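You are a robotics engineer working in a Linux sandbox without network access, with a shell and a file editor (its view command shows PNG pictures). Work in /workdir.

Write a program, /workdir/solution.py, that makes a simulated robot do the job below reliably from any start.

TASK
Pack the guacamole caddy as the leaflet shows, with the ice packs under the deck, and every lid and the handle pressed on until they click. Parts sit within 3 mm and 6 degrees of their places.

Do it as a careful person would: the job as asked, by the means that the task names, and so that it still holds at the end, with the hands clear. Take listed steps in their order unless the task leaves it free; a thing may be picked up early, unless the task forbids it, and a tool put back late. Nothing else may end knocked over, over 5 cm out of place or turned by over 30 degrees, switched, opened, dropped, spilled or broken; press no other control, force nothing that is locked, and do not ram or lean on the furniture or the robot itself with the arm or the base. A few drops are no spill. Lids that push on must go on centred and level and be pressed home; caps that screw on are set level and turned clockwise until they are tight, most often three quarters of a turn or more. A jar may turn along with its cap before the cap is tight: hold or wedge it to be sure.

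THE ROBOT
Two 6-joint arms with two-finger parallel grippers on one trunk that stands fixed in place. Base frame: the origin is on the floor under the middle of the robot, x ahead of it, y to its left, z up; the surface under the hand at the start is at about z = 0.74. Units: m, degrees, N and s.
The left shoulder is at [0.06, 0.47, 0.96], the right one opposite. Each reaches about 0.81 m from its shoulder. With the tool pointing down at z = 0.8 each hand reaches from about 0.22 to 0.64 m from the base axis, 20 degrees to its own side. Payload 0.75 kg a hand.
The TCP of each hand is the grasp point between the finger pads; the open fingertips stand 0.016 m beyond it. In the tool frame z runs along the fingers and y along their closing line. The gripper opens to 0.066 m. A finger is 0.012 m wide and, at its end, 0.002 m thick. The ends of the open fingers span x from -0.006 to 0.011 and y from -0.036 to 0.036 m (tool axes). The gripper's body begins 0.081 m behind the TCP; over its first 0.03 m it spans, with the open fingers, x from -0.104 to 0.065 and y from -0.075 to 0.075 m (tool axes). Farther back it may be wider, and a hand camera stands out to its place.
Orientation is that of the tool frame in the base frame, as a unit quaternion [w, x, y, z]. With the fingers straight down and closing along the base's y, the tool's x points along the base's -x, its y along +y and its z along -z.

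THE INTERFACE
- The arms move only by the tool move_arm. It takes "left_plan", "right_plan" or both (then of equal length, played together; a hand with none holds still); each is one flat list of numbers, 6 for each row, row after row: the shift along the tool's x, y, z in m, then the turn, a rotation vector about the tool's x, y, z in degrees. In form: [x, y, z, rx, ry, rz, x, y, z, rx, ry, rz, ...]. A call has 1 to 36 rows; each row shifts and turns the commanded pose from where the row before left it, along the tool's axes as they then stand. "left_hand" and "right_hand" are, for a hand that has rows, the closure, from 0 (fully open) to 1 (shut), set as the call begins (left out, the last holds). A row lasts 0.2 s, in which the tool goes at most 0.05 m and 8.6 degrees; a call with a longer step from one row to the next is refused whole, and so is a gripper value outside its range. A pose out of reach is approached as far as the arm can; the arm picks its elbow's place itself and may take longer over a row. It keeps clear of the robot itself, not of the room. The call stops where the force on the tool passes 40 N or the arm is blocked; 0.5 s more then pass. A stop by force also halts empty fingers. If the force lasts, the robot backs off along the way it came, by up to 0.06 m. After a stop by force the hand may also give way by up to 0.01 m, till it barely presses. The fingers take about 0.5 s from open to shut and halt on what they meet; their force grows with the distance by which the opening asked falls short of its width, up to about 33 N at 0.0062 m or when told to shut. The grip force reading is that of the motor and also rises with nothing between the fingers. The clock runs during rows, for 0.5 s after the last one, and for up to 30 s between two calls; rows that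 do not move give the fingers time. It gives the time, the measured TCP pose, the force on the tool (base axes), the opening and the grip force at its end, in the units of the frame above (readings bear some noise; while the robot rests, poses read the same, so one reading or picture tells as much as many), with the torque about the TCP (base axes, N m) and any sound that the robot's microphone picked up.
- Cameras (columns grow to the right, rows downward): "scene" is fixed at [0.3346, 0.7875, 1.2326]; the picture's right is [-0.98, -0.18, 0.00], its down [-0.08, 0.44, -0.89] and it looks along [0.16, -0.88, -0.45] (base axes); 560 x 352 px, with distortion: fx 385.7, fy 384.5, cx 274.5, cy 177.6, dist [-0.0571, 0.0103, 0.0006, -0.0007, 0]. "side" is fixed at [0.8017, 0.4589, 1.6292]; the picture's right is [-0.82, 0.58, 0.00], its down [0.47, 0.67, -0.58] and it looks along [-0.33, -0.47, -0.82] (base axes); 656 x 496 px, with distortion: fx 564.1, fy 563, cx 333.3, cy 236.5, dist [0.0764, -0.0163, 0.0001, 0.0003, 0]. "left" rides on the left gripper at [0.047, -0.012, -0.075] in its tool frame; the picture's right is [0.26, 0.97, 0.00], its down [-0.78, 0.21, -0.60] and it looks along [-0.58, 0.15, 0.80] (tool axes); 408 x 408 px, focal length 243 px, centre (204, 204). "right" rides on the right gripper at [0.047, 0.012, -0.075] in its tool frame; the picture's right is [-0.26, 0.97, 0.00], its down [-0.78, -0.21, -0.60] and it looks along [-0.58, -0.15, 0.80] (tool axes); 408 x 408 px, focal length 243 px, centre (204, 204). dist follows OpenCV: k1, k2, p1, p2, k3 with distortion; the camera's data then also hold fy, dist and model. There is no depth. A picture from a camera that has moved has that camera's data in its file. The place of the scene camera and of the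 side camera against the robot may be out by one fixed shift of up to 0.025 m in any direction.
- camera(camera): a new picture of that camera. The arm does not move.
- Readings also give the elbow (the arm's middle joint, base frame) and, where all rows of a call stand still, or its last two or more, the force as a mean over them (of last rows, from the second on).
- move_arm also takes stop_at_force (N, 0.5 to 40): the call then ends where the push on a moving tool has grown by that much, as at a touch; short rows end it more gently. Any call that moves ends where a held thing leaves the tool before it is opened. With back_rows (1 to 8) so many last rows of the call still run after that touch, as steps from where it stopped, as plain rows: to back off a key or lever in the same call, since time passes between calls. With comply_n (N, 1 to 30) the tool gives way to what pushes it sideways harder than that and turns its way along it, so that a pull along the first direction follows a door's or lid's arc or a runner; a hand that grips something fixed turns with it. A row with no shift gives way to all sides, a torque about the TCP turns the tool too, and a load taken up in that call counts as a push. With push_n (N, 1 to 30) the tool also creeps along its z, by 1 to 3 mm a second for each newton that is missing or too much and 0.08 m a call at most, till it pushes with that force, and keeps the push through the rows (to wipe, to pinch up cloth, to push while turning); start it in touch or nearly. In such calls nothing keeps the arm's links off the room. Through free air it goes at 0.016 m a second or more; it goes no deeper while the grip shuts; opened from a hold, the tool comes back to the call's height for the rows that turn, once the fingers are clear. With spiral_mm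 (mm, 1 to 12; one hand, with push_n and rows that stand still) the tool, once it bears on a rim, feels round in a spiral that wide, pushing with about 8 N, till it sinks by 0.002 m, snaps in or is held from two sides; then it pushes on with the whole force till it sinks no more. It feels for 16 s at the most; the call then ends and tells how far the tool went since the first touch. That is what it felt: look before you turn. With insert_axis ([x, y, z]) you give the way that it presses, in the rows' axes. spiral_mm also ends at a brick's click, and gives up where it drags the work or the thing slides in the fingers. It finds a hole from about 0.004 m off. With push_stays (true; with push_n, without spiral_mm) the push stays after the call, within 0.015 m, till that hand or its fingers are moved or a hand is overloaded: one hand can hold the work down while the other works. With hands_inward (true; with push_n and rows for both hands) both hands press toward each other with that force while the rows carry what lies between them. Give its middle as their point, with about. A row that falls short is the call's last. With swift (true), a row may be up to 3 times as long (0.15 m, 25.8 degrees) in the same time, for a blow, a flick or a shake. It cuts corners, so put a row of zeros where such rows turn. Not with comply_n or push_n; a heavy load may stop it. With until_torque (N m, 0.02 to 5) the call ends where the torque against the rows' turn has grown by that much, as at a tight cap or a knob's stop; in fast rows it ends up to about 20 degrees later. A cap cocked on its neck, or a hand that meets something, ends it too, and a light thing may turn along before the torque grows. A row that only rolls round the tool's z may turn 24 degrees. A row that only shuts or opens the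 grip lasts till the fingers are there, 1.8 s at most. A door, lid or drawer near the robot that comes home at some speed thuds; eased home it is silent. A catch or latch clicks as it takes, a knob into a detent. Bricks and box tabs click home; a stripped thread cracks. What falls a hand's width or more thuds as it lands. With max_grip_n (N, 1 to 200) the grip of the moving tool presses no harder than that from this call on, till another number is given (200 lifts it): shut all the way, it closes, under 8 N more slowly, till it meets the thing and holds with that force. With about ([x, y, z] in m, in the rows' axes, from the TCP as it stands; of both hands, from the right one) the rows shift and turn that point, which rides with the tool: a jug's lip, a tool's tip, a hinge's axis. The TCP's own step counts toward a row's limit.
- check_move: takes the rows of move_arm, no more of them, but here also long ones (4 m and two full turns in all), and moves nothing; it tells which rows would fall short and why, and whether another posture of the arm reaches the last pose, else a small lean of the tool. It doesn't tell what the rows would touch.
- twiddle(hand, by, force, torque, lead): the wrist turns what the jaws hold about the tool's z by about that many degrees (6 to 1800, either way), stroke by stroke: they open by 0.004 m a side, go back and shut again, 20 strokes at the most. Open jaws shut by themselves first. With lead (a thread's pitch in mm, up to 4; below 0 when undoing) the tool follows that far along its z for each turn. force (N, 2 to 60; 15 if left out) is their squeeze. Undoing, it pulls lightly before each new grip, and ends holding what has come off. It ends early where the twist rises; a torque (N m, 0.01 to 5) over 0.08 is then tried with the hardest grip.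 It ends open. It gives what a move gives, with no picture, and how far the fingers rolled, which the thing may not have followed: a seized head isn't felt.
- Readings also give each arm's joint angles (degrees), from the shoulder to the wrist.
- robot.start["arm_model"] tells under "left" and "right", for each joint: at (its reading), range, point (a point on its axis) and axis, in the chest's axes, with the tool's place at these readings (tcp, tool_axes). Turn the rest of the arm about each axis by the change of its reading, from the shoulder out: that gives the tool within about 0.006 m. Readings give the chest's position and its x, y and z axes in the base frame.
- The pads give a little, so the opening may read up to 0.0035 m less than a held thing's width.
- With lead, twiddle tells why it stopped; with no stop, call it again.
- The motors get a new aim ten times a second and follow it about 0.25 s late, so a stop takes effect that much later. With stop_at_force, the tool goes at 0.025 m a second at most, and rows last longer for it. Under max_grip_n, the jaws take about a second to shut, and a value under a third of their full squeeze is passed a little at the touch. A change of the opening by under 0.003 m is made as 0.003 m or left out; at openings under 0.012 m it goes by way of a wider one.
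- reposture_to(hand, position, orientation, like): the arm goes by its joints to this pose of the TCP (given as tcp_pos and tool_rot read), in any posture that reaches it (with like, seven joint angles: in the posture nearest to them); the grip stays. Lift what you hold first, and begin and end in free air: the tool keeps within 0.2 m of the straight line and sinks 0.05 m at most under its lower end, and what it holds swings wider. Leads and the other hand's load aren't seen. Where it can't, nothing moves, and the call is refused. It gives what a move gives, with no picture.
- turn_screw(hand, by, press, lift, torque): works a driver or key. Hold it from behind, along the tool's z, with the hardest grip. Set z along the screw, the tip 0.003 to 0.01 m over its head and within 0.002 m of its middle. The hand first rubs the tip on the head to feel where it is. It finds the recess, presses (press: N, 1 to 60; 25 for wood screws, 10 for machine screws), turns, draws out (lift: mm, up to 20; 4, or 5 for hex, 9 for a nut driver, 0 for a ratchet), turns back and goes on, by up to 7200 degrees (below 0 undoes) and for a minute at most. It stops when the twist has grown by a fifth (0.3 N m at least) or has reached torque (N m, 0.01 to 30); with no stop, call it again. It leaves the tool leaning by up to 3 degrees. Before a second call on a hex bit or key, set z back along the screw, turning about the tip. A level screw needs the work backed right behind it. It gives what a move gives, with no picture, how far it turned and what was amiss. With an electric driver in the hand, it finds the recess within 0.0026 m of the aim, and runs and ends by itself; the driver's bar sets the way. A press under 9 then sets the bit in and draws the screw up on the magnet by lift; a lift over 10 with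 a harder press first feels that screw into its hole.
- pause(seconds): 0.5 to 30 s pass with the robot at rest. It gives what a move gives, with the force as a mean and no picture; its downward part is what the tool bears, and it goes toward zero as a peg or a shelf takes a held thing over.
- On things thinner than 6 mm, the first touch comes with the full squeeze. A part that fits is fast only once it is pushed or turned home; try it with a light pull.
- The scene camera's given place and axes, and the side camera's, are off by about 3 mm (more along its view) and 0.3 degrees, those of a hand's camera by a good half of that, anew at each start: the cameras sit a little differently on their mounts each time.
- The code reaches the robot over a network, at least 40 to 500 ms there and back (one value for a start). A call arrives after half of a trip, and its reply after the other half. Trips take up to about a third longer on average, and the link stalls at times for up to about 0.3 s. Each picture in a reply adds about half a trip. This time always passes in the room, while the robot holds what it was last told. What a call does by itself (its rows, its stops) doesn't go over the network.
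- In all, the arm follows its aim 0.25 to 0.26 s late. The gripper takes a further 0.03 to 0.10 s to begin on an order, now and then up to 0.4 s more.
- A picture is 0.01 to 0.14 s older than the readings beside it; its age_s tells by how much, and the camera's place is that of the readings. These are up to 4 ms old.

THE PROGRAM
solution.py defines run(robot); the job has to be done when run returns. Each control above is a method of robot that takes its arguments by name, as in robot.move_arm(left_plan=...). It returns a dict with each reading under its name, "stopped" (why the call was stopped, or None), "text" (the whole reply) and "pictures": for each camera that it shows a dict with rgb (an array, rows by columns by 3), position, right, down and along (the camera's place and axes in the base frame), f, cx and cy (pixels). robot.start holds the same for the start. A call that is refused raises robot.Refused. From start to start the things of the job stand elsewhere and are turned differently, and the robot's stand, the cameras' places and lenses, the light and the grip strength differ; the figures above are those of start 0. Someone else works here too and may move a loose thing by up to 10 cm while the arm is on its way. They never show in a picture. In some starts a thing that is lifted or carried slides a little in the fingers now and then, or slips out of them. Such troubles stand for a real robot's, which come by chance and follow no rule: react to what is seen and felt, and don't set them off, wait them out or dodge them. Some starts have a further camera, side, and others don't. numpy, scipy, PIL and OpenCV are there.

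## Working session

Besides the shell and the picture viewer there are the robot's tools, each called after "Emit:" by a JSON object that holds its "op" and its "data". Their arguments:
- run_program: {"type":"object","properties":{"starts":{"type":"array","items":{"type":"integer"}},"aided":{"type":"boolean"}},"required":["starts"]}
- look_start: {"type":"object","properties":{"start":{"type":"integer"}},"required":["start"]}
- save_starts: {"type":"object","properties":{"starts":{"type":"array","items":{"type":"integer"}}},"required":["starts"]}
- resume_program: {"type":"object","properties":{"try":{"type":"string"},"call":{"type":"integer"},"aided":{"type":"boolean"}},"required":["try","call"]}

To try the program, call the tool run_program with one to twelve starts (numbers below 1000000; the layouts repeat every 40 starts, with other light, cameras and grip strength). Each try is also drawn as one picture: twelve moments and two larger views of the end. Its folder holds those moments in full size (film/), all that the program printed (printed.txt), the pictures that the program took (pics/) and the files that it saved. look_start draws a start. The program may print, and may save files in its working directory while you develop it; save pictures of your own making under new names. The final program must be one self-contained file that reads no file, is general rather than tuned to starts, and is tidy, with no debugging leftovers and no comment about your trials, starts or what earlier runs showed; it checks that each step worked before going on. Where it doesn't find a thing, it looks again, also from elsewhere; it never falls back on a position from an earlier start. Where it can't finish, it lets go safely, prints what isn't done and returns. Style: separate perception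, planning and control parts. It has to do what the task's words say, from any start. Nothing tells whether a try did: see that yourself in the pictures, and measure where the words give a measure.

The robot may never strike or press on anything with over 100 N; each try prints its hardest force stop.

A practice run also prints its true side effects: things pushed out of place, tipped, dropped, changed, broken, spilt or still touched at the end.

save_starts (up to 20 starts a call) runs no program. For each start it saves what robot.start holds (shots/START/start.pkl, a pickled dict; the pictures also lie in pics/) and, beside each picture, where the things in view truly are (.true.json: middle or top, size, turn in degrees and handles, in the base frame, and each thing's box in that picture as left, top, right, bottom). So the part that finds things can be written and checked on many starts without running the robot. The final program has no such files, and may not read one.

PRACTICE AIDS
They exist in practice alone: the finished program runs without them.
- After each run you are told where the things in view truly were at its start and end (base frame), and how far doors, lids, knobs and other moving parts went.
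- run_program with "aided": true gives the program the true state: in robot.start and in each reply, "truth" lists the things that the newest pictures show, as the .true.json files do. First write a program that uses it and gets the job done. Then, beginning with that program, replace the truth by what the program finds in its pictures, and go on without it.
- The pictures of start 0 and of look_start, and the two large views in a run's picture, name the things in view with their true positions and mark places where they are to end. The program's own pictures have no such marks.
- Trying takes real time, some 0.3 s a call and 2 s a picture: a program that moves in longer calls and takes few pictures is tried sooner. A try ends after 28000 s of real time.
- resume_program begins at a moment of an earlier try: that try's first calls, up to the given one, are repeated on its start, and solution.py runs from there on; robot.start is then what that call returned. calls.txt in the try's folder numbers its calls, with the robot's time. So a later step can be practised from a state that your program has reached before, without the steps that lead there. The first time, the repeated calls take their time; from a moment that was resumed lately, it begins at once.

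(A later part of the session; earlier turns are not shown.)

View /tmp/a.jpg

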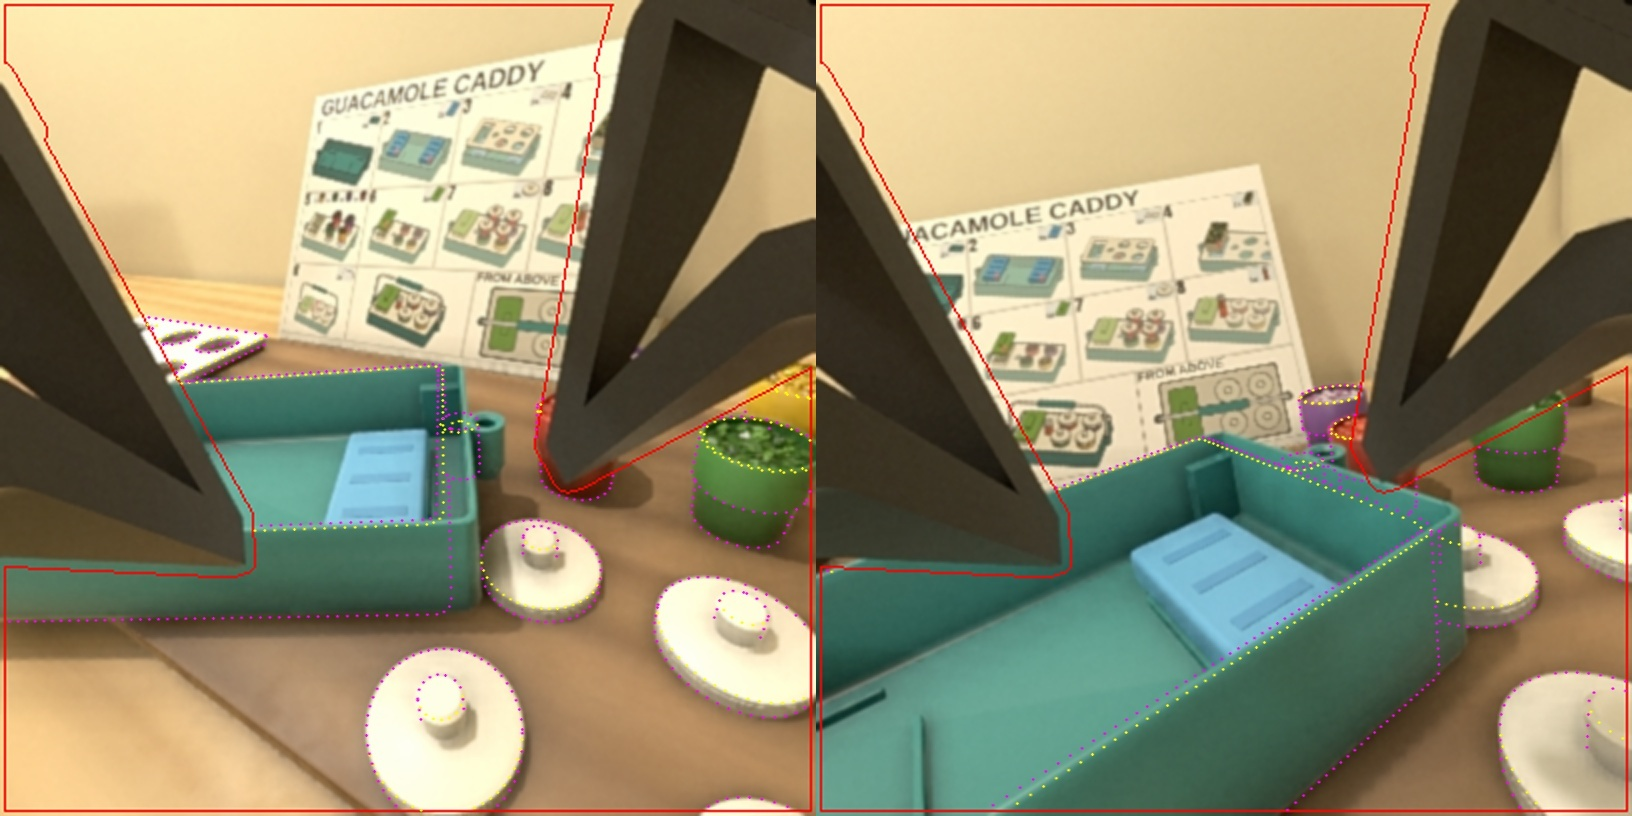

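```bash
cd /workdir; ls; wc src/*.py; ls runs 2>/dev/null | tail -5; cat build.py
```

```text
build.py
exp
pics
runs
shots
solution.py
src
start0
tools
view
   212   1109   8848 src/a_geometry.py
    94    704   4922 src/b_parts.py
   399   2869  23152 src/c_vision.py
   407   2533  20956 src/d_scene.py
   353   2761  20340 src/e_planning.py
   264   1673  14109 src/f_arm.py
   356   1818  16124 src/g_hands.py
   209    987   9669 src/h_task.py
   202    679  11542 src/z_dev.py
  2496  15133 129662 total
026_start20
027_start19
028_start19
029_start19
030_start20
import sys,glob,json
final='final' in sys.argv
opt=dict(a.split('=') for a in sys.argv[1:] if '=' in a)
opt={k:int(v) if v.isdigit() else v for k,v in opt.items()}
def ck(c):
    run,n,more=(c.split(':')+['0'])[:3]; t=[float(l.split()[1]) for l in open('runs/%s/calls.txt'%run) if l.split()[0]==n][0]
    return t,'/workdir/runs/%s/ckpt%03d.pkl'%(run,int(n)),int(more)
if 'ckpt' in opt: opt['ckpts']=[ck(c) for c in opt.pop('ckpt').split(',')]
s=''.join(open(f).read() for f in sorted(glob.glob('/workdir/src/*.py')) if not(final and 'z_dev' in f))
s=s.replace('@@DEV@@',json.dumps(opt)); compile(s,'solution.py','exec'); open('/workdir/solution.py','w').write(s); print(len(s.split('\n')),'lines',opt)
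```

```bash
cd /workdir; cat src/a_geometry.py src/b_parts.py
```

```text
from collections import namedtuple
from contextlib import suppress
from copy import copy
from itertools import product

import cv2
import numpy as np
from scipy.spatial.transform import Rotation

MM = 0.001
X, Y, Z = np.eye(3)

# ======================================================================
# Geometry
# ======================================================================


def spin(vector):
    return cv2.Rodrigues(np.array(vector, float))[0]


def turn(axis, degrees):
    return spin(np.asarray(axis, float) * np.radians(degrees))


def rotvec(rot):
    return Rotation.from_matrix(rot).as_rotvec()


def frame(pos=(0, 0, 0), rot=None):
    pose = np.eye(4)
    pose[:3, 3] = pos
    if rot is not None:
        pose[:3, :3] = rot
    return pose


def flat(x, y, z, yaw=0.0):
    return frame((x, y, z), turn(Z, yaw))


def inverse(pose):
    return frame(-pose[:3, :3].T @ pose[:3, 3], pose[:3, :3].T)


def carry(pose, points):
    return np.asarray(points, float) @ pose[:3, :3].T + pose[:3, 3]


def nudged(pose, step):
    """The pose shifted by step[:3] and turned about its own origin by step[3:], in outer axes."""
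    return frame(pose[:3, 3] + step[:3], spin(step[3:]) @ pose[:3, :3])


def raised(pose, height):
    return frame(pose[:3, 3] + height * Z, pose[:3, :3])


def swung(pose, point, degrees):
    """The pose turned about the vertical through a point."""
    return flat(*point, degrees) @ frame(-point) @ pose


def gap(pose, origin):
    """The step that nudges origin to pose."""
    return np.r_[pose[:3, 3] - origin[:3, 3], rotvec(pose[:3, :3] @ origin[:3, :3].T)]


def distance(pose, other):
    return np.linalg.norm(pose[:3, 3] - other[:3, 3])


def transport(offset):
    """Turns a small step of a body, given at its origin, into the step at this offset from it."""
    matrix = np.eye(6)
    matrix[:3, 3:] = np.cross(np.eye(3), offset).T
    return matrix


def pointing(pos, azimuth=0.0, pitch=0.0, lean=0.0):
    """A tool pose: fingers down, tipped forward by pitch and sideways by lean, the camera facing the azimuth."""
    return frame(pos, turn(Z, azimuth) @ turn(X, lean) @ turn(Y, 180 - pitch))


def yaw_of(pose):
    return np.degrees(np.arctan2(pose[1, 0] - pose[0, 1], pose[0, 0] + pose[1, 1]))


def tilt_of(pose):
    return np.degrees(np.arccos(np.clip(pose[2, 2], -1, 1)))


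def wrap(degrees, period=360.0):
    return (degrees + period / 2) % period - period / 2


def spread(shift, lift, tilt, yaw):
    """Standard deviations of a step, from millimetres and degrees."""
    return np.r_[shift * MM, shift * MM, lift * MM, np.radians([tilt, tilt, yaw])]


def unit(vector):
    return vector / np.maximum(np.linalg.norm(vector, axis=-1, keepdims=True), 1e-12)


def rooms(points, bodies):
    """How far each point lies off the nearest of some bodies, each a shape with its pose."""
    return np.min([np.ones(points.shape[:-1])] + [shape.room(carry(inverse(pose), points)) for shape, pose in bodies], 0)


class Loft:
    """A body of rounded rectangles stacked along z; a ring is (z, half x, half y, corner radius) in mm.

    A hollow loft is cut out of the solid ones. Rings named in creases show as a line from both sides,
    those named in unseen are never used as edges."""

    def __init__(self, rings, colour, at=(0, 0, 0), rot=None, hollow=False, creases=(), unseen=(), plain=False):
        self.rings = np.array([r if len(r) == 4 else (r[0], r[1], r[1], r[1]) for r in rings], float) * MM
        self.pose = frame(np.array(at) * MM, rot)
        self.colour, self.hollow, self.plain = colour, hollow, plain
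        z, a, b, r = (self.rings[:, i, None] for i in range(4))
        steps = 12 if r.max() > 12 * MM else 5
        angle = np.concatenate([np.linspace(0, 90, steps + 1) + 90 * k for k in range(4)])
        sign_x = np.repeat([1, -1, -1, 1], steps + 1)
        sign_y = np.repeat([1, 1, -1, -1], steps + 1)
        cos, sin = np.cos(np.radians(angle)), np.sin(np.radians(angle))
        grid = np.stack([sign_x * (a - r) + r * cos, sign_y * (b - r) + r * sin, z + 0 * cos], -1)
        middle = np.radians((angle + np.r_[angle[1:], 360]) / 2)
        along = np.stack([-np.sin(middle), np.cos(middle), 0 * middle], -1)
        ahead = np.roll(grid, -1, 1)
        normals = unit(np.cross(along, np.diff(grid + ahead, axis=0))) * (-1 if hollow else 1)
        cap = np.broadcast_to(Z, along.shape)[None]
        normals = np.concatenate([-cap, normals, cap])
        crease = np.isin(np.arange(len(grid)), np.array(creases, int) % len(grid))
        shown = ~np.isin(np.arange(len(grid)), np.array(unseen, int) % len(grid))
        count = len(angle)
        sides = normals[1:-1]
        rows = [(grid[shown], ahead[shown], normals[:-1][shown], normals[1:][shown], np.repeat(crease[shown], count)),
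                (grid[:-1], grid[1:], np.roll(sides, 1, 1), sides, np.zeros((len(grid) - 1) * count, bool))]
        start, end, left, right = (np.concatenate([row[i].reshape(-1, 3) for row in rows]) for i in range(4))
        keep = np.linalg.norm(end - start, axis=1) > 1e-6
        outward = self.pose[:3, :3].T
        self.lines = (carry(self.pose, start[keep]), carry(self.pose, end[keep]), left[keep] @ outward,
                      right[keep] @ outward, np.concatenate([row[4] for row in rows])[keep])
        self.points = carry(self.pose, grid.reshape(-1, 3))

    def distance(self, points):
        """Roughly how far points lie outside; below zero within."""
        local = (points - self.pose[:3, 3]) @ self.pose[:3, :3]
        z = local[..., 2]
        levels = self.rings[:, 0] + np.arange(len(self.rings)) * 1e-9
        a, b, r = (np.interp(z, levels, self.rings[:, i]) for i in (1, 2, 3))
        qx, qy = np.abs(local[..., 0]) - a + r, np.abs(local[..., 1]) - b + r
        side = np.hypot(np.maximum(qx, 0), np.maximum(qy, 0)) + np.minimum(np.maximum(qx, qy), 0) - r
        end = np.maximum(levels[0] - z, z - levels[-1])
        if self.hollow:
            return np.maximum(side, end - 1 * MM)
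        return np.hypot(np.maximum(side, 0), np.maximum(end, 0)) + np.minimum(np.maximum(side, end), 0)


class Shape:
    """A part's form: lofts in the part's frame, whose origin is the middle of its foot.

    hull is points all over its surface, and core is points just under it."""

    def __init__(self, *lofts):
        self.lofts = lofts
        self.points = np.concatenate([loft.points for loft in lofts])
        self.low, self.high = self.points.min(0), self.points.max(0)
        self.middle, self.colour = (self.low + self.high) / 2, lofts[0].colour
        drawn = [loft for loft in lofts if not loft.plain]
        self.lines = [np.concatenate([loft.lines[i] for loft in drawn]) for i in range(5)]
        self.colours = np.concatenate([[loft.colour] * len(loft.lines[0]) for loft in drawn])
        hull = np.concatenate([np.linspace(a, b, int(np.linalg.norm(b - a) / (12 * MM)) + 1, endpoint=False)
                               for a, b in zip(*self.lines[:2])])
        self.hull = hull[np.unique(np.round(hull / (8 * MM)), axis=0, return_index=True)[1]]
        core = np.random.default_rng(0).uniform(self.low, self.high, (8000, 3))
        self.core = core[np.abs(self.distance(core) + 2.5 * MM) < MM][:150]

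    def distance(self, points):
        total = np.full(points.shape[:-1], np.inf)
        for loft in self.lofts:
            d = loft.distance(points)
            total = np.maximum(total, -d) if loft.hollow else np.minimum(total, d)
        return total

    def room(self, points):
        """How far each point lies off the part; for points well clear of it, off its box."""
        room = np.linalg.norm(np.maximum(np.maximum(self.low - points, points - self.high), 0), axis=-1)
        near = room < 30 * MM
        if near.any():
            room[near] = self.distance(points[near])
        return room

    def blocks(self, eye, points):
        """Which of the points (in this part's frame) the part hides from the eye."""
        way = eye - points
        length = np.linalg.norm(way, axis=1)
        way = way / length[:, None]
        safe = np.where(np.abs(way) < 1e-9, 1e-9, way)
        t0, t1 = (self.low - points) / safe, (self.high - points) / safe
        enter = np.maximum(np.minimum(t0, t1).max(1), 1 * MM)
        leave = np.minimum(np.maximum(t0, t1).min(1), length)
        hit = np.flatnonzero(leave > enter)
        hidden = np.zeros(len(points), bool)
        if len(hit):
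            counts = np.ceil((leave - enter)[hit] / (1.5 * MM)).astype(int)
            ray = np.repeat(hit, counts)
            index = np.arange(counts.sum()) - np.repeat(np.cumsum(counts) - counts, counts)
            probes = points[ray] + way[ray] * (enter[ray] + (index + 0.5) * 1.5 * MM)[:, None]
            hidden[ray[self.distance(probes) < -0.25 * MM]] = True
        return hidden


# ======================================================================
# The kit, the leaflet's layout and the gripper
# ======================================================================

TABLE = 0.74
BOARD = TABLE + 12 * MM
WIDEST = 66 * MM
SIDES = (-1, 1)


def bevel(z, a, b, r, size, top=True):
    """Rings that round off a loft's top or bottom edge."""
    way = 1 if top else -1
    rings = [(z - way * size * (1 - np.sin(t)), *(max(v - size * (1 - np.cos(t)), 0.2) for v in (a, b, r)))
             for t in np.radians([0, 30, 60, 90])]
    return rings[::way]


def block(a, b, bottom, top, colour, at=(0, 0), r=0.1, **options):
    return Loft([(bottom, a, b, r), (top, a, b, r)], colour, (*at, 0), **{"creases": (1,), **options})


def rod(r, bottom, top, colour, at=(0, 0), **options):
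    return block(r, r, bottom, top, colour, at, r, **options)


def bar(r, start, end, colour, **options):
    way = np.subtract(end, start)
    rot = turn(X, np.degrees(np.arctan2(-way[1], way[2])))
    return Loft([(0, r), (np.linalg.norm(way), r)], colour, start, rot, **options)


def cup(colour):
    return Shape(Loft([(0, 21), (26, 22.5), (26.01, 24.9), (50, 24.9)], colour, creases=(3,), unseen=(1,)),
                 rod(23.3, 46, 50, "", hollow=True, unseen=(0,)))


CUP_HOLES = {"red": (36, -16), "purple": (36, -88), "green": (-36, -16), "yellow": (-36, -88)}
SHAKER_HOLE, TUB_SLOT, ICE_POCKET, SOCKET = (0, 29), (0, 82), 78, 140
BEND = [(115 + 25 * np.cos(t), 110 + 25 * np.sin(t)) for t in np.radians([0, 30, 60, 90])]

SHAPES = {
    "board": Shape(block(165, 430, 0, 12, "brown", r=15)),
    "ground": Shape(block(165, 430, 0, 12, "brown", r=15), block(600, 1100, -40, 0, "table")),
    "stand": Shape(block(163, 900, 500, 825, "black"), *[rod(100, 825, 1020, "black", (60, s * 470)) for s in SIDES]),
    "hand": Shape(block(92, 76, -220, -75, "black", (-28, 0)),
                  Loft([(-75, 30, 76, 2), (-48, 30, 62, 2), (16, 8, 36, 2)], "black")),
    "base": Shape(
        block(80, 131, 0, 57, "teal", r=8),
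        block(77, 128, 4, 57, "teal", r=5, hollow=True, unseen=(0,)),
        *[rod(10.5, 25, 57, "teal", (0, s * SOCKET)) for s in SIDES],
        *[Loft([(28, 5.4), (54.5, 5.4), (57, 7.7)], "teal", (0, s * SOCKET, 0), hollow=True, creases=(1,), unseen=(0,))
          for s in SIDES],
        *[block(4.5, 14, 4, 44, "teal", (s * 72.5, t * 114), plain=True) for s in SIDES for t in SIDES]),
    "deck": Shape(
        block(76, 127, 0, 8, "white", r=6),
        *[rod(23.3, 0, 8, "white", at, hollow=True) for at in CUP_HOLES.values()],
        rod(12.6, 0, 8, "white", SHAKER_HOLE, hollow=True),
        block(55, 25, 0, 8, "white", TUB_SLOT, hollow=True)),
    "ice": Shape(Loft(bevel(0, 27.5, 55, 4.5, 4, top=False) + bevel(18, 27.5, 55, 4.5, 4), "blue")),
    "tub": Shape(Loft([(0, 23.5, 53.5, 4.5), (27, 23.5, 53.5, 4.5), (27.01, 27, 57, 7), (50, 27, 57, 7)], "cream",
                      creases=(3,), unseen=(1,)),
                 block(25, 55, 46, 50, "cream", r=5, hollow=True, unseen=(0,))),
    "cover": Shape(Loft([(0, 30.5, 60.5, 7.5)] + bevel(10, 30.5, 60.5, 7.5, 3), "lime"),
                   Loft([(10, 6.5, 24, 2)] + bevel(24, 6.5, 24, 2, 1.5), "lime", unseen=(0,)),
                   block(27.5, 57.5, 0, 6, "", r=5, hollow=True, plain=True)),
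    "lid": Shape(rod(28.5, 0, 9, "white"), rod(8, 9, 24, "white", unseen=(0,)),
                 rod(25.5, 0, 6, "", hollow=True, plain=True)),
    "shaker": Shape(rod(11.6, 0, 80, "orange", unseen=(0,)),
                    Loft([(80, 11.6)] + bevel(96, 11.6, 11.6, 11.6, 4), "steel", unseen=(0,))),
    "handle": Shape(
        bar(11, (0, -54, 135), (0, 54, 135), "teal"),
        *[bar(5, (0, s * a[0], a[1]), (0, s * b[0], b[1]), "steel", unseen=(0, 1), plain=a in BEND[:3])
          for s in SIDES for a, b in zip([(SOCKET, 0), *BEND], [*BEND, (54, 135)])]),
    **{colour: cup(colour) for colour in CUP_HOLES},
}

KIT = ["base", "deck", "ice", "ice", "tub", "cover", *CUP_HOLES, "lid", "lid", "lid", "lid", "shaker", "handle"]
# The portion by whose colour a part is found, where that is not the whole of it.
MARKS = {"tub": Shape(block(25, 55, 44, 48, "avocado", r=4)), "shaker": Shape(rod(11.6, 10, 80, "orange")),
         "handle": Shape(bar(9, (0, -52, 135), (0, 52, 135), "teal"))}
# The turn after which a part looks the same; 0 for round ones.
PERIODS = {"deck": 360, "base": 180, "ice": 180, "tub": 180, "cover": 180, "handle": 180}

# Corners of a finger and of its carriage in the tool's frame, with y from the pad outward.
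FINGER = np.array([(7.6, 0.7, 16), (7.6, 2.8, 16), (-2, 0.7, 16), (-2, 2.8, 16),
                   (25, 3, -48), (21.5, 27, -48), (-30, 9, -48), (-30, 29, -48)]) * MM
CARRIAGE = np.array([(x, y, z) for x, y in ((27, 2), (27, 31), (-30, 8), (-30, 31)) for z in (-47, -75)]) * MM


def jaw(corners, opening, side):
    return (corners + opening / 2 * Y) * [1, side, 1]
```

```bash
cd /workdir; cat src/d_scene.py
```

```text
# ======================================================================
# Perception: what is known of the whole scene
# ======================================================================


SLIP = np.r_[0.6 * MM, 0.1 * MM, 0.6 * MM, np.radians([0.5, 1.5, 0.3])]


class Part:
    """A part of the kit. Its pose is kept against its parent: the room (None), a hand or the caddy's base.

    It is missed while pictures cast doubt on that pose. fumbles are the holds on it that have just failed."""

    def __init__(self, kind):
        self.kind, self.shape, self.period = kind, SHAPES[kind], PERIODS.get(kind, 0)
        self.mark = MARKS.get(kind, self.shape)
        self.size, self.colour = self.shape.high[1], self.mark.colour
        self.parent, self.seen_in, self.fumbles = None, None, []
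        self.local, self.found, self.missed = flat(0.5, 0, BOARD), False, False

    def world(self):
        return self.local if self.parent is None else self.parent.world() @ self.local

    def nudge(self, step):
        """Corrects its pose. A round part is never spun about its axis, as no picture can tell that."""
        axis = self.local[:3, 2] * (self.period == 0)
        self.local = nudged(self.local, step - np.r_[0, 0, 0, axis * (axis @ step[3:])])

    def centre(self):
        return carry(self.world(), self.shape.middle)

    def resembles(self, pose, other):
        """Whether two poses of it are much the same."""
        local = inverse(pose) @ other
        return (np.linalg.norm(carry(local, self.shape.middle) - self.shape.middle) < 10 * MM and tilt_of(local) < 20
                and abs(wrap(yaw_of(local), self.period or 1)) < 20)

    def ends(self):
        """The two ends of its foot, or twice its middle if it is round."""
        return np.outer(SIDES, Y) * self.size * (self.period > 0)

    def doubt(self, cov):
        """By how much an end may be off sideways, given the covariance of its pose."""
        levers = [transport(self.world()[:3, :3] @ end)[:2] for end in self.ends()]
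        return np.sqrt(max(np.trace(lever @ cov @ lever.T) for lever in levers))


class Scene:
    """One Kalman filter over the errors of both arms' readings and the poses of all parts."""

    def __init__(self, arms):
        self.arms, self.parts, self.ground = arms, [Part(kind) for kind in KIT], None
        ends = np.cumsum([0] + [len(Arm.SPREAD)] * len(arms) + [6] * len(self.parts))
        self.slots = {body: np.arange(a, b) for body, a, b in zip(arms + self.parts, ends, ends[1:])}
        self.cov = np.diag(np.r_[np.tile(Arm.SPREAD, len(arms)), np.zeros(6 * len(self.parts))] ** 2)
        self.postures = {arm: arm.q for arm in arms}
        self.base, self.views = self.of_kind("base")[0], {}

    def of_kind(self, kind):
        return [part for part in self.parts if part.kind == kind]

    def bodies(self, *without):
        return [(part.shape, part.world()) for part in self.parts if part.found and part not in without]

    def around(self, arm, *without):
        """The parts, and the other hand."""
        return self.bodies(*without) + [(SHAPES["hand"], arm.peer.world())]

    def save(self):
        return (self.cov.copy(), [arm.error.copy() for arm in self.arms],
                [(part.parent, part.local, part.found) for part in self.parts])

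    def restore(self, state):
        self.cov = state[0].copy()
        for arm, error in zip(self.arms, state[1]):
            arm.error = error.copy()
        for part, place in zip(self.parts, state[2]):
            part.parent, part.local, part.found = place

    def locate(self, body, q=None):
        """The pose of a hand, a part or the room, and how it moves with each entry of the state."""
        motion = np.zeros((6, len(self.cov)))
        if body is None:
            return np.eye(4), motion
        if body in self.arms:
            pose, motion[:, self.slots[body]] = body.locate(body.q if q is None else q)
            return pose, motion
        above, motion = self.locate(body.parent)
        pose = above @ body.local
        motion = transport(pose[:3, 3] - above[:3, 3]) @ motion
        motion[:, self.slots[body]] += np.kron(np.eye(2), above[:3, :3])
        return pose, motion

    def relate(self, part, body, q=None):
        """The poses of a part and of a body, and how the part moves against the body."""
        (pose, motion), (other, others) = self.locate(part), self.locate(body, q)
        return pose, other, motion - transport(pose[:3, 3] - other[:3, 3]) @ others

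    def between(self, part, body):
        """The covariance of a part's pose against a body."""
        motion = self.relate(part, body)[2]
        return motion @ self.cov @ motion.T

    def correct(self, part, body, local, info, pull=0, q=None):
        """Takes in a measurement of a part's pose against a body; info is its inverse covariance."""
        total = np.zeros(len(self.cov))
        for _ in range(2):
            pose, other, motion = self.relate(part, body, q)
            gain = self.cov @ motion.T @ np.linalg.inv(np.eye(6) + info @ motion @ self.cov @ motion.T)
            step = gain @ (pull + info @ (gap(other @ local, pose) + motion @ total)) - total
            total += step
            for arm in self.arms:
                arm.error += step[self.slots[arm]]
            for each in self.parts:
                each.nudge(step[self.slots[each]])
        self.cov -= gain @ info @ motion @ self.cov
        self.cov = (self.cov + self.cov.T) / 2

    def shake(self, body, deviations):
        """Allows that a part has moved against its parent, or a hand against its readings (base axes)."""
        axes = np.eye(3) if body in self.arms else self.locate(body.parent)[0][:3, :3].T
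        noise, slots = np.kron(np.eye(2), axes) * deviations, self.slots[body][-6:]
        self.cov[np.ix_(slots, slots)] += noise @ noise.T

    def age(self, arm, q):
        """Lets what was learnt at the last posture fade with the way that the arm has come."""
        keep = np.exp(-np.abs(q - self.postures[arm]).max() / 40 - 0.02)
        slots, self.postures[arm] = self.slots[arm][-6:], q
        arm.error[-6:] *= keep
        self.cov[slots] *= keep
        self.cov[:, slots] *= keep
        self.shake(arm, Arm.SPREAD[-6:] * np.sqrt(1 - keep ** 2))

    def attach(self, part, parent):
        for arm in self.arms:
            self.age(arm, arm.q)
        pose, above, motion = self.relate(part, parent)
        change = np.eye(len(self.cov))
        change[self.slots[part]] = np.kron(np.eye(2), above[:3, :3].T) @ motion
        self.cov = change @ self.cov @ change.T
        part.parent, part.local = parent, inverse(above) @ pose

    def pinch(self, part, arm, hold):
        """Lets a part ride on a hand whose fingers have drawn it to their middle and squared it, as in hold."""
        self.attach(part, arm)
        self.shake(part, spread(1.5, 0.5, 0.7, 1.5))
        hand = arm.world()
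        rows = (np.kron(np.eye(2), hand[:3, :3].T) @ transport((hand - part.world())[:3, 3]))[[1, 5]]
        self.correct(part, arm, inverse(hold), rows.T @ np.diag([0.4 * MM, np.radians(1)] ** np.array(-2.0)) @ rows)

    def slip(self, part, scale=1):
        """Allows that a held part has slid between the pads, or swung about their closing line."""
        noise, slots = transport(part.local[:3, 3] - 10 * MM * Z) * SLIP * scale, self.slots[part]
        self.cov[np.ix_(slots, slots)] += noise @ noise.T

    def assume(self, part, pose, deviations):
        """Starts anew on a part: it stands in the room at about this pose."""
        part.parent, part.local, part.found = None, pose, True
        self.cov[self.slots[part]] = self.cov[:, self.slots[part]] = 0
        self.shake(part, deviations)

    def lose(self, part, last=None):
        """Notes that a part has to be found anew, and where it was last."""
        self.assume(part, part.world() if last is None else last, np.zeros(6))
        part.found = part.missed = False

    def level(self, part, carrier, height):
        """Takes in that a part rests level on a carrier, at this height."""
        local = inverse(carrier.world()) @ part.world()
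        info = np.diag(spread(1000, 0.3, 0.3, 1000) ** -2)
        self.correct(part, carrier, flat(*local[:2, 3], height, yaw_of(local)), info)

    def tie(self, part, carrier, local, play):
        """Takes in that a part has gone home on a carrier, in a place with this play (mm)."""
        self.shake(part, spread(4, 3, 3, 3))
        self.correct(part, carrier, local, np.diag(spread(play, play, play, play) ** -2))

    def loosen(self, part):
        """Allows that a part has been pushed a little since it was last seen."""
        tilt = min(tilt_of(part.world()), 20)
        self.shake(part, spread(3, 0.5 + tilt / 8, 0.5 + tilt / 4, 3))

    def jolt(self, point):
        """Allows that a hand has knocked the loose parts around a point, which then have to be seen again."""
        for part in self.parts:
            if part.found and part.parent is None and rooms(point[None], [(part.shape, part.world())]) < 0.1:
                self.loosen(part)
                part.missed = True

    def resting(self, part, x, y, yaw):
        """How a part lies at this place, on the board, on the table or across the edge, and how sure that is."""
        pose, level, unsure = flat(x, y, BOARD, yaw), spread(15, 0.3, 0.2, 15), spread(15, 5, 9, 15)
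        if part.kind == "deck":
            return flat(x, y, BOARD + 4 * MM, yaw), spread(15, 8, 1, 15)
        if self.ground is None or part.kind in ("base", "handle"):
            return pose, level
        beyond = self.ground.beyond(pose[:3, 3])
        outward, over = self.ground.board[:3, beyond.argmax()], beyond.max()
        outward = outward * np.sign(outward @ (pose - self.ground.board)[:3, 3])
        radius = (part.shape.points[part.shape.points[:, 2] < MM] @ pose[:3, :3].T @ outward).max()
        if over < 0:
            return pose, level if over < -10 * MM else unsure
        if over > radius:
            return flat(x, y, TABLE, yaw), level if over > radius + 10 * MM else unsure
        slope = np.arcsin(min((BOARD - TABLE) / (over + radius), 0.5))
        return nudged(pose, np.r_[-over * np.tan(slope) * Z, np.cross(Z, outward) * slope]), unsure

    def stand(self, part, within=np.inf):
        """Starts anew on a part that rests about where it is thought to be."""
        pose, deviations = self.resting(part, *part.world()[:2, 3], yaw_of(part.world()))
        self.assume(part, pose, np.minimum(deviations, within))

    def hidden(self, view, part, pose):
        """The pixels that tell nothing of a part there, as others stand before it or have its colour."""
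        mask = np.zeros(view.free.shape, bool)
        for other in self.parts:
            if other.found and other is not part:
                nearer = distance(other.world(), view.pose) < distance(pose, view.pose)
                if nearer or other.parent is part or other.colour == part.colour:
                    mask |= view.silhouette(other.shape, other.world())
        return mask

    def measure(self, view, part, start=None):
        """The best fit of a part to a picture, near where it is expected; None if the picture can't tell."""
        pose, hand, motion = self.relate(part, view.arm, view.q)
        view.pose, cov = hand @ view.arm.lens, motion @ self.cov @ motion.T + 1e-12 * np.eye(6)
        if sample(view.free, view.project(carry(pose, part.shape.hull))).mean() < 0.05:
            return None
        doubt = np.sqrt(cov[0, 0] + cov[1, 1])
        if start is None and doubt > max(0.1 * part.size, distance(pose, view.pose) / 60) and part.parent is None:
            swing = 2.5 * np.degrees(np.sqrt(cov[5, 5])) * (part.period > 0)
            start, share, _ = view.match(part.mark, pose, 2.5 * doubt, swing, self.hidden(view, part, pose))
            if share < 0.4:
                return None
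        start, others = pose if start is None else start, self.around(view.arm, part)
        fit = view.fit(part.shape, pose, cov, start, others)
        if fit and fit.support < 0.8:
            again = view.fit(part.shape, pose, cov, fit.pose, others, least=8)
            fit = again if again and again.support > fit.support else fit
        return fit

    def accept(self, view, part, fit):
        self.correct(part, view.arm, view.arm.lens @ inverse(view.pose) @ fit.pose, fit.info, fit.pull, view.q)
        view.pose, part.seen_in, part.missed = view.arm.locate(view.q)[0] @ view.arm.lens, view, False

    def refit(self, view, part, first, allow, amount):
        """A clearly better fit than the first, once a greater move has been allowed for; else the first."""
        before = self.save()
        allow(part, amount)
        fit = self.measure(view, part)
        if fit and fit.support > max(first.support + 0.03, 0.72) and fit.count > 0.7 * first.count:
            return fit
        self.restore(before)
        return first

    def track(self, view, part, least):
        """Learns from a known part in a picture, or notes that it should show there and doesn't."""
        fit = self.measure(view, part)
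        if fit and part.parent in self.arms:
            fit = self.refit(view, part, fit, self.slip, 8)
        if fit and fit.support > least:
            self.accept(view, part, fit)
        elif fit and fit.support < 0.55 and fit.count > 30:
            part.missed = True

    def recover(self, view, part):
        """Tries again on a part that didn't fit where it was expected."""
        first = self.measure(view, part)
        for deviations in (spread(4, 4, 6, 6), spread(10, 10, 15, 15)) if first else ():
            fit = self.refit(view, part, first, self.shake, deviations)
            if fit is not first:
                return self.accept(view, part, fit)

    def patches(self, view, part):
        """Where a part's colour shows and no other part accounts for it."""
        places, mark = view.ground(BOARD + part.mark.middle[2]), part.mark
        patches = (view.chance[mark.colour] * view.free > 0.5) & self.within(places)
        for other in self.parts:
            if other.found and other is not part and other.colour == mark.colour:
                patches &= ~grown(view.silhouette(other.shape, other.world()), 3)
        _, _, stats, centres = cv2.connectedComponentsWithStats(np.uint8(grown(~grown(~patches, 1), 2)))
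        area = np.sort(mark.high - mark.low)[1:].prod()
        for index in np.argsort(-stats[1:, 4])[:6] + 1:
            place = places[round(centres[index, 1]), round(centres[index, 0])]
            if stats[index, 4] > 0.15 * area * (view.focal / np.linalg.norm(place - view.pose[:3, 3])) ** 2:
                yield place

    def standing(self, view, part):
        """Guesses at where a part stands on the board or the table, each with how far it may be off."""
        length = (part.mark.high - part.mark.low).max()
        for place in self.patches(view, part):
            pose = self.resting(part, *place[:2], 0)[0]
            hidden = self.hidden(view, part, pose)
            rough = view.match(part.mark, flat(*pose[:3, 3]), 0.4 * length, min(part.period / 2, 90), hidden)[0]
            nearest = yaw_of(part.world()) + wrap(yaw_of(rough) - yaw_of(part.world()), 180)
            for yaw in range(0, max(part.period, 1), 180):
                pose = self.resting(part, *rough[:2, 3], nearest + yaw)[0]
                pose, share, contrast = view.match(part.mark, pose, 0.15 * length, 10 * (part.period > 0), hidden)
                if share > 0.6 and contrast > 0.2 and self.within(pose[:3, 3]):
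                    yield self.resting(part, *pose[:2, 3], yaw_of(pose))

    def within(self, places):
        """Whether places lie on the work area: the board, and the table before and beside it."""
        x, y = places[..., 0], places[..., 1]
        if self.ground is None:
            return (0.15 < x) & (x < 0.8) & (np.abs(y) < 0.8)
        beyond = self.ground.beyond(places)
        return (x > 0.15) & ((beyond[..., 0] < 0) | (x < self.ground.board[0, 3])) & (beyond[..., 1] < 0.15)

    def search(self, views, part, guesses, least, weigh=lambda merit, pose: merit):
        """Finds a part by the guess that fits some pictures best. What was known of it stays if none does."""
        before, results = self.save(), []
        for (pose, deviations), first in product(list(guesses), views):
            self.assume(part, pose, deviations)
            fit = self.measure(first, part, pose)
            if fit and fit.support > least and not self.crowds(part, fit.pose):
                self.accept(first, part, fit)
                fits = [fit]
                for view in views:
                    if view is not first and (fit := self.measure(view, part)):
                        fits.append(fit)
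                        if fit.support > least:
                            self.accept(view, part, fit)
                results.append((weigh(merit(fits), part.world()), self.save()))
            self.restore(before)
        best, state = max(results, key=lambda result: result[0], default=(0, None))
        if best > 0:
            self.restore(state)
        part.seen_in = views[-1] if best > 0 else None

    def rummage(self, views, part, point):
        """Finds a lost part near a point: standing, straight below where it was last, or any way up."""
        for view in views:
            view.refresh()
        last = part.world()
        guesses = [guess for view in views for guess in self.standing(view, part)]
        if part is self.base:
            return self.search(views, part, [(last, spread(5, 1, 1, 3)), *guesses], 0.66)
        volume = Volume(views, part, point, self.bodies(), (SHAPES["ground"], self.ground.board))
        poses = volume.guesses() + [raised(last, -drop) for drop in np.arange(0, last[2, 3] - TABLE + 6 * MM, 12 * MM)]
        guesses += [(pose, spread(5, 6, 8, 8)) for pose in poses if volume.rate(pose) > -1]
        self.search(views, part, guesses, 0.66, lambda merit, pose: max(merit, 0) * (1 + volume.rate(pose)) - 2.5)

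    def crowds(self, part, pose):
        """Whether a part at this pose would share its room with another; at first only with one of its own colour."""
        def enters(shape, pose, body):
            return (rooms(carry(pose, shape.core), [body]) < 0).mean() > 0.03

        return any(enters(part.shape, pose, (other.shape, other.world()))
                   or other.parent is None and enters(other.shape, other.world(), (part.shape, pose))
                   for other in self.parts if other.found and not other.missed and part not in (other, other.parent)
                   and (self.ground or other.colour == part.colour))

    def turn_to(self, view):
        for arm in self.arms:
            self.age(arm, view.q if arm is view.arm else arm.q)
        view.refresh()
        self.views[view.arm] = view

    def study(self, view, least):
        """Updates the scene from a picture: fits the parts that are known, and seeks the rest."""
        self.turn_to(view)
        known = [part for part in self.parts if part.found]
        for part in known:
            self.track(view, part, least)
        for part in known:
            if part.missed and part.parent is None:
                self.track(view, part, least)
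                if part.missed:
                    self.search([view], part, self.standing(view, part), least + 0.06)
        for kind in dict.fromkeys(KIT):
            for part in [part for part in self.of_kind(kind) if not part.found]:
                self.search([view], part, self.standing(view, part), least + 0.06)
                if not part.found:
                    break

    def look(self, arm):
        view = View(arm, arm.picture())
        self.study(view, 0.63)
        return view

    def agreement(self, view):
        """How well the scene explains a picture."""
        self.turn_to(view)
        return merit(self.measure(view, part) for part in self.parts if part.found)

    def open_with(self, views):
        """Works through the first pictures. As one early misfit can mislead all others, it does so in several orders."""
        for arm in self.arms:
            arm.lens = fit_lens([view for view in views if view.arm is arm])
        blank, trials = self.save(), []
        for order in (views, views[::-1], views[2::3] + views[1::3] + views[::3]):
            self.restore(blank)
            for view in order:
                self.study(view, 0.78)
            trials.append((sum(map(self.agreement, views)), self.save()))
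        self.restore(max(trials, key=lambda trial: trial[0])[1])
        self.ground = Ground(views, self.bodies())
        self.cov *= 4
        for part in self.parts:
            if part.found:
                self.stand(part)
        for view in views:
            self.study(view, 0.68)
        self.ground = Ground(views, self.bodies())
```

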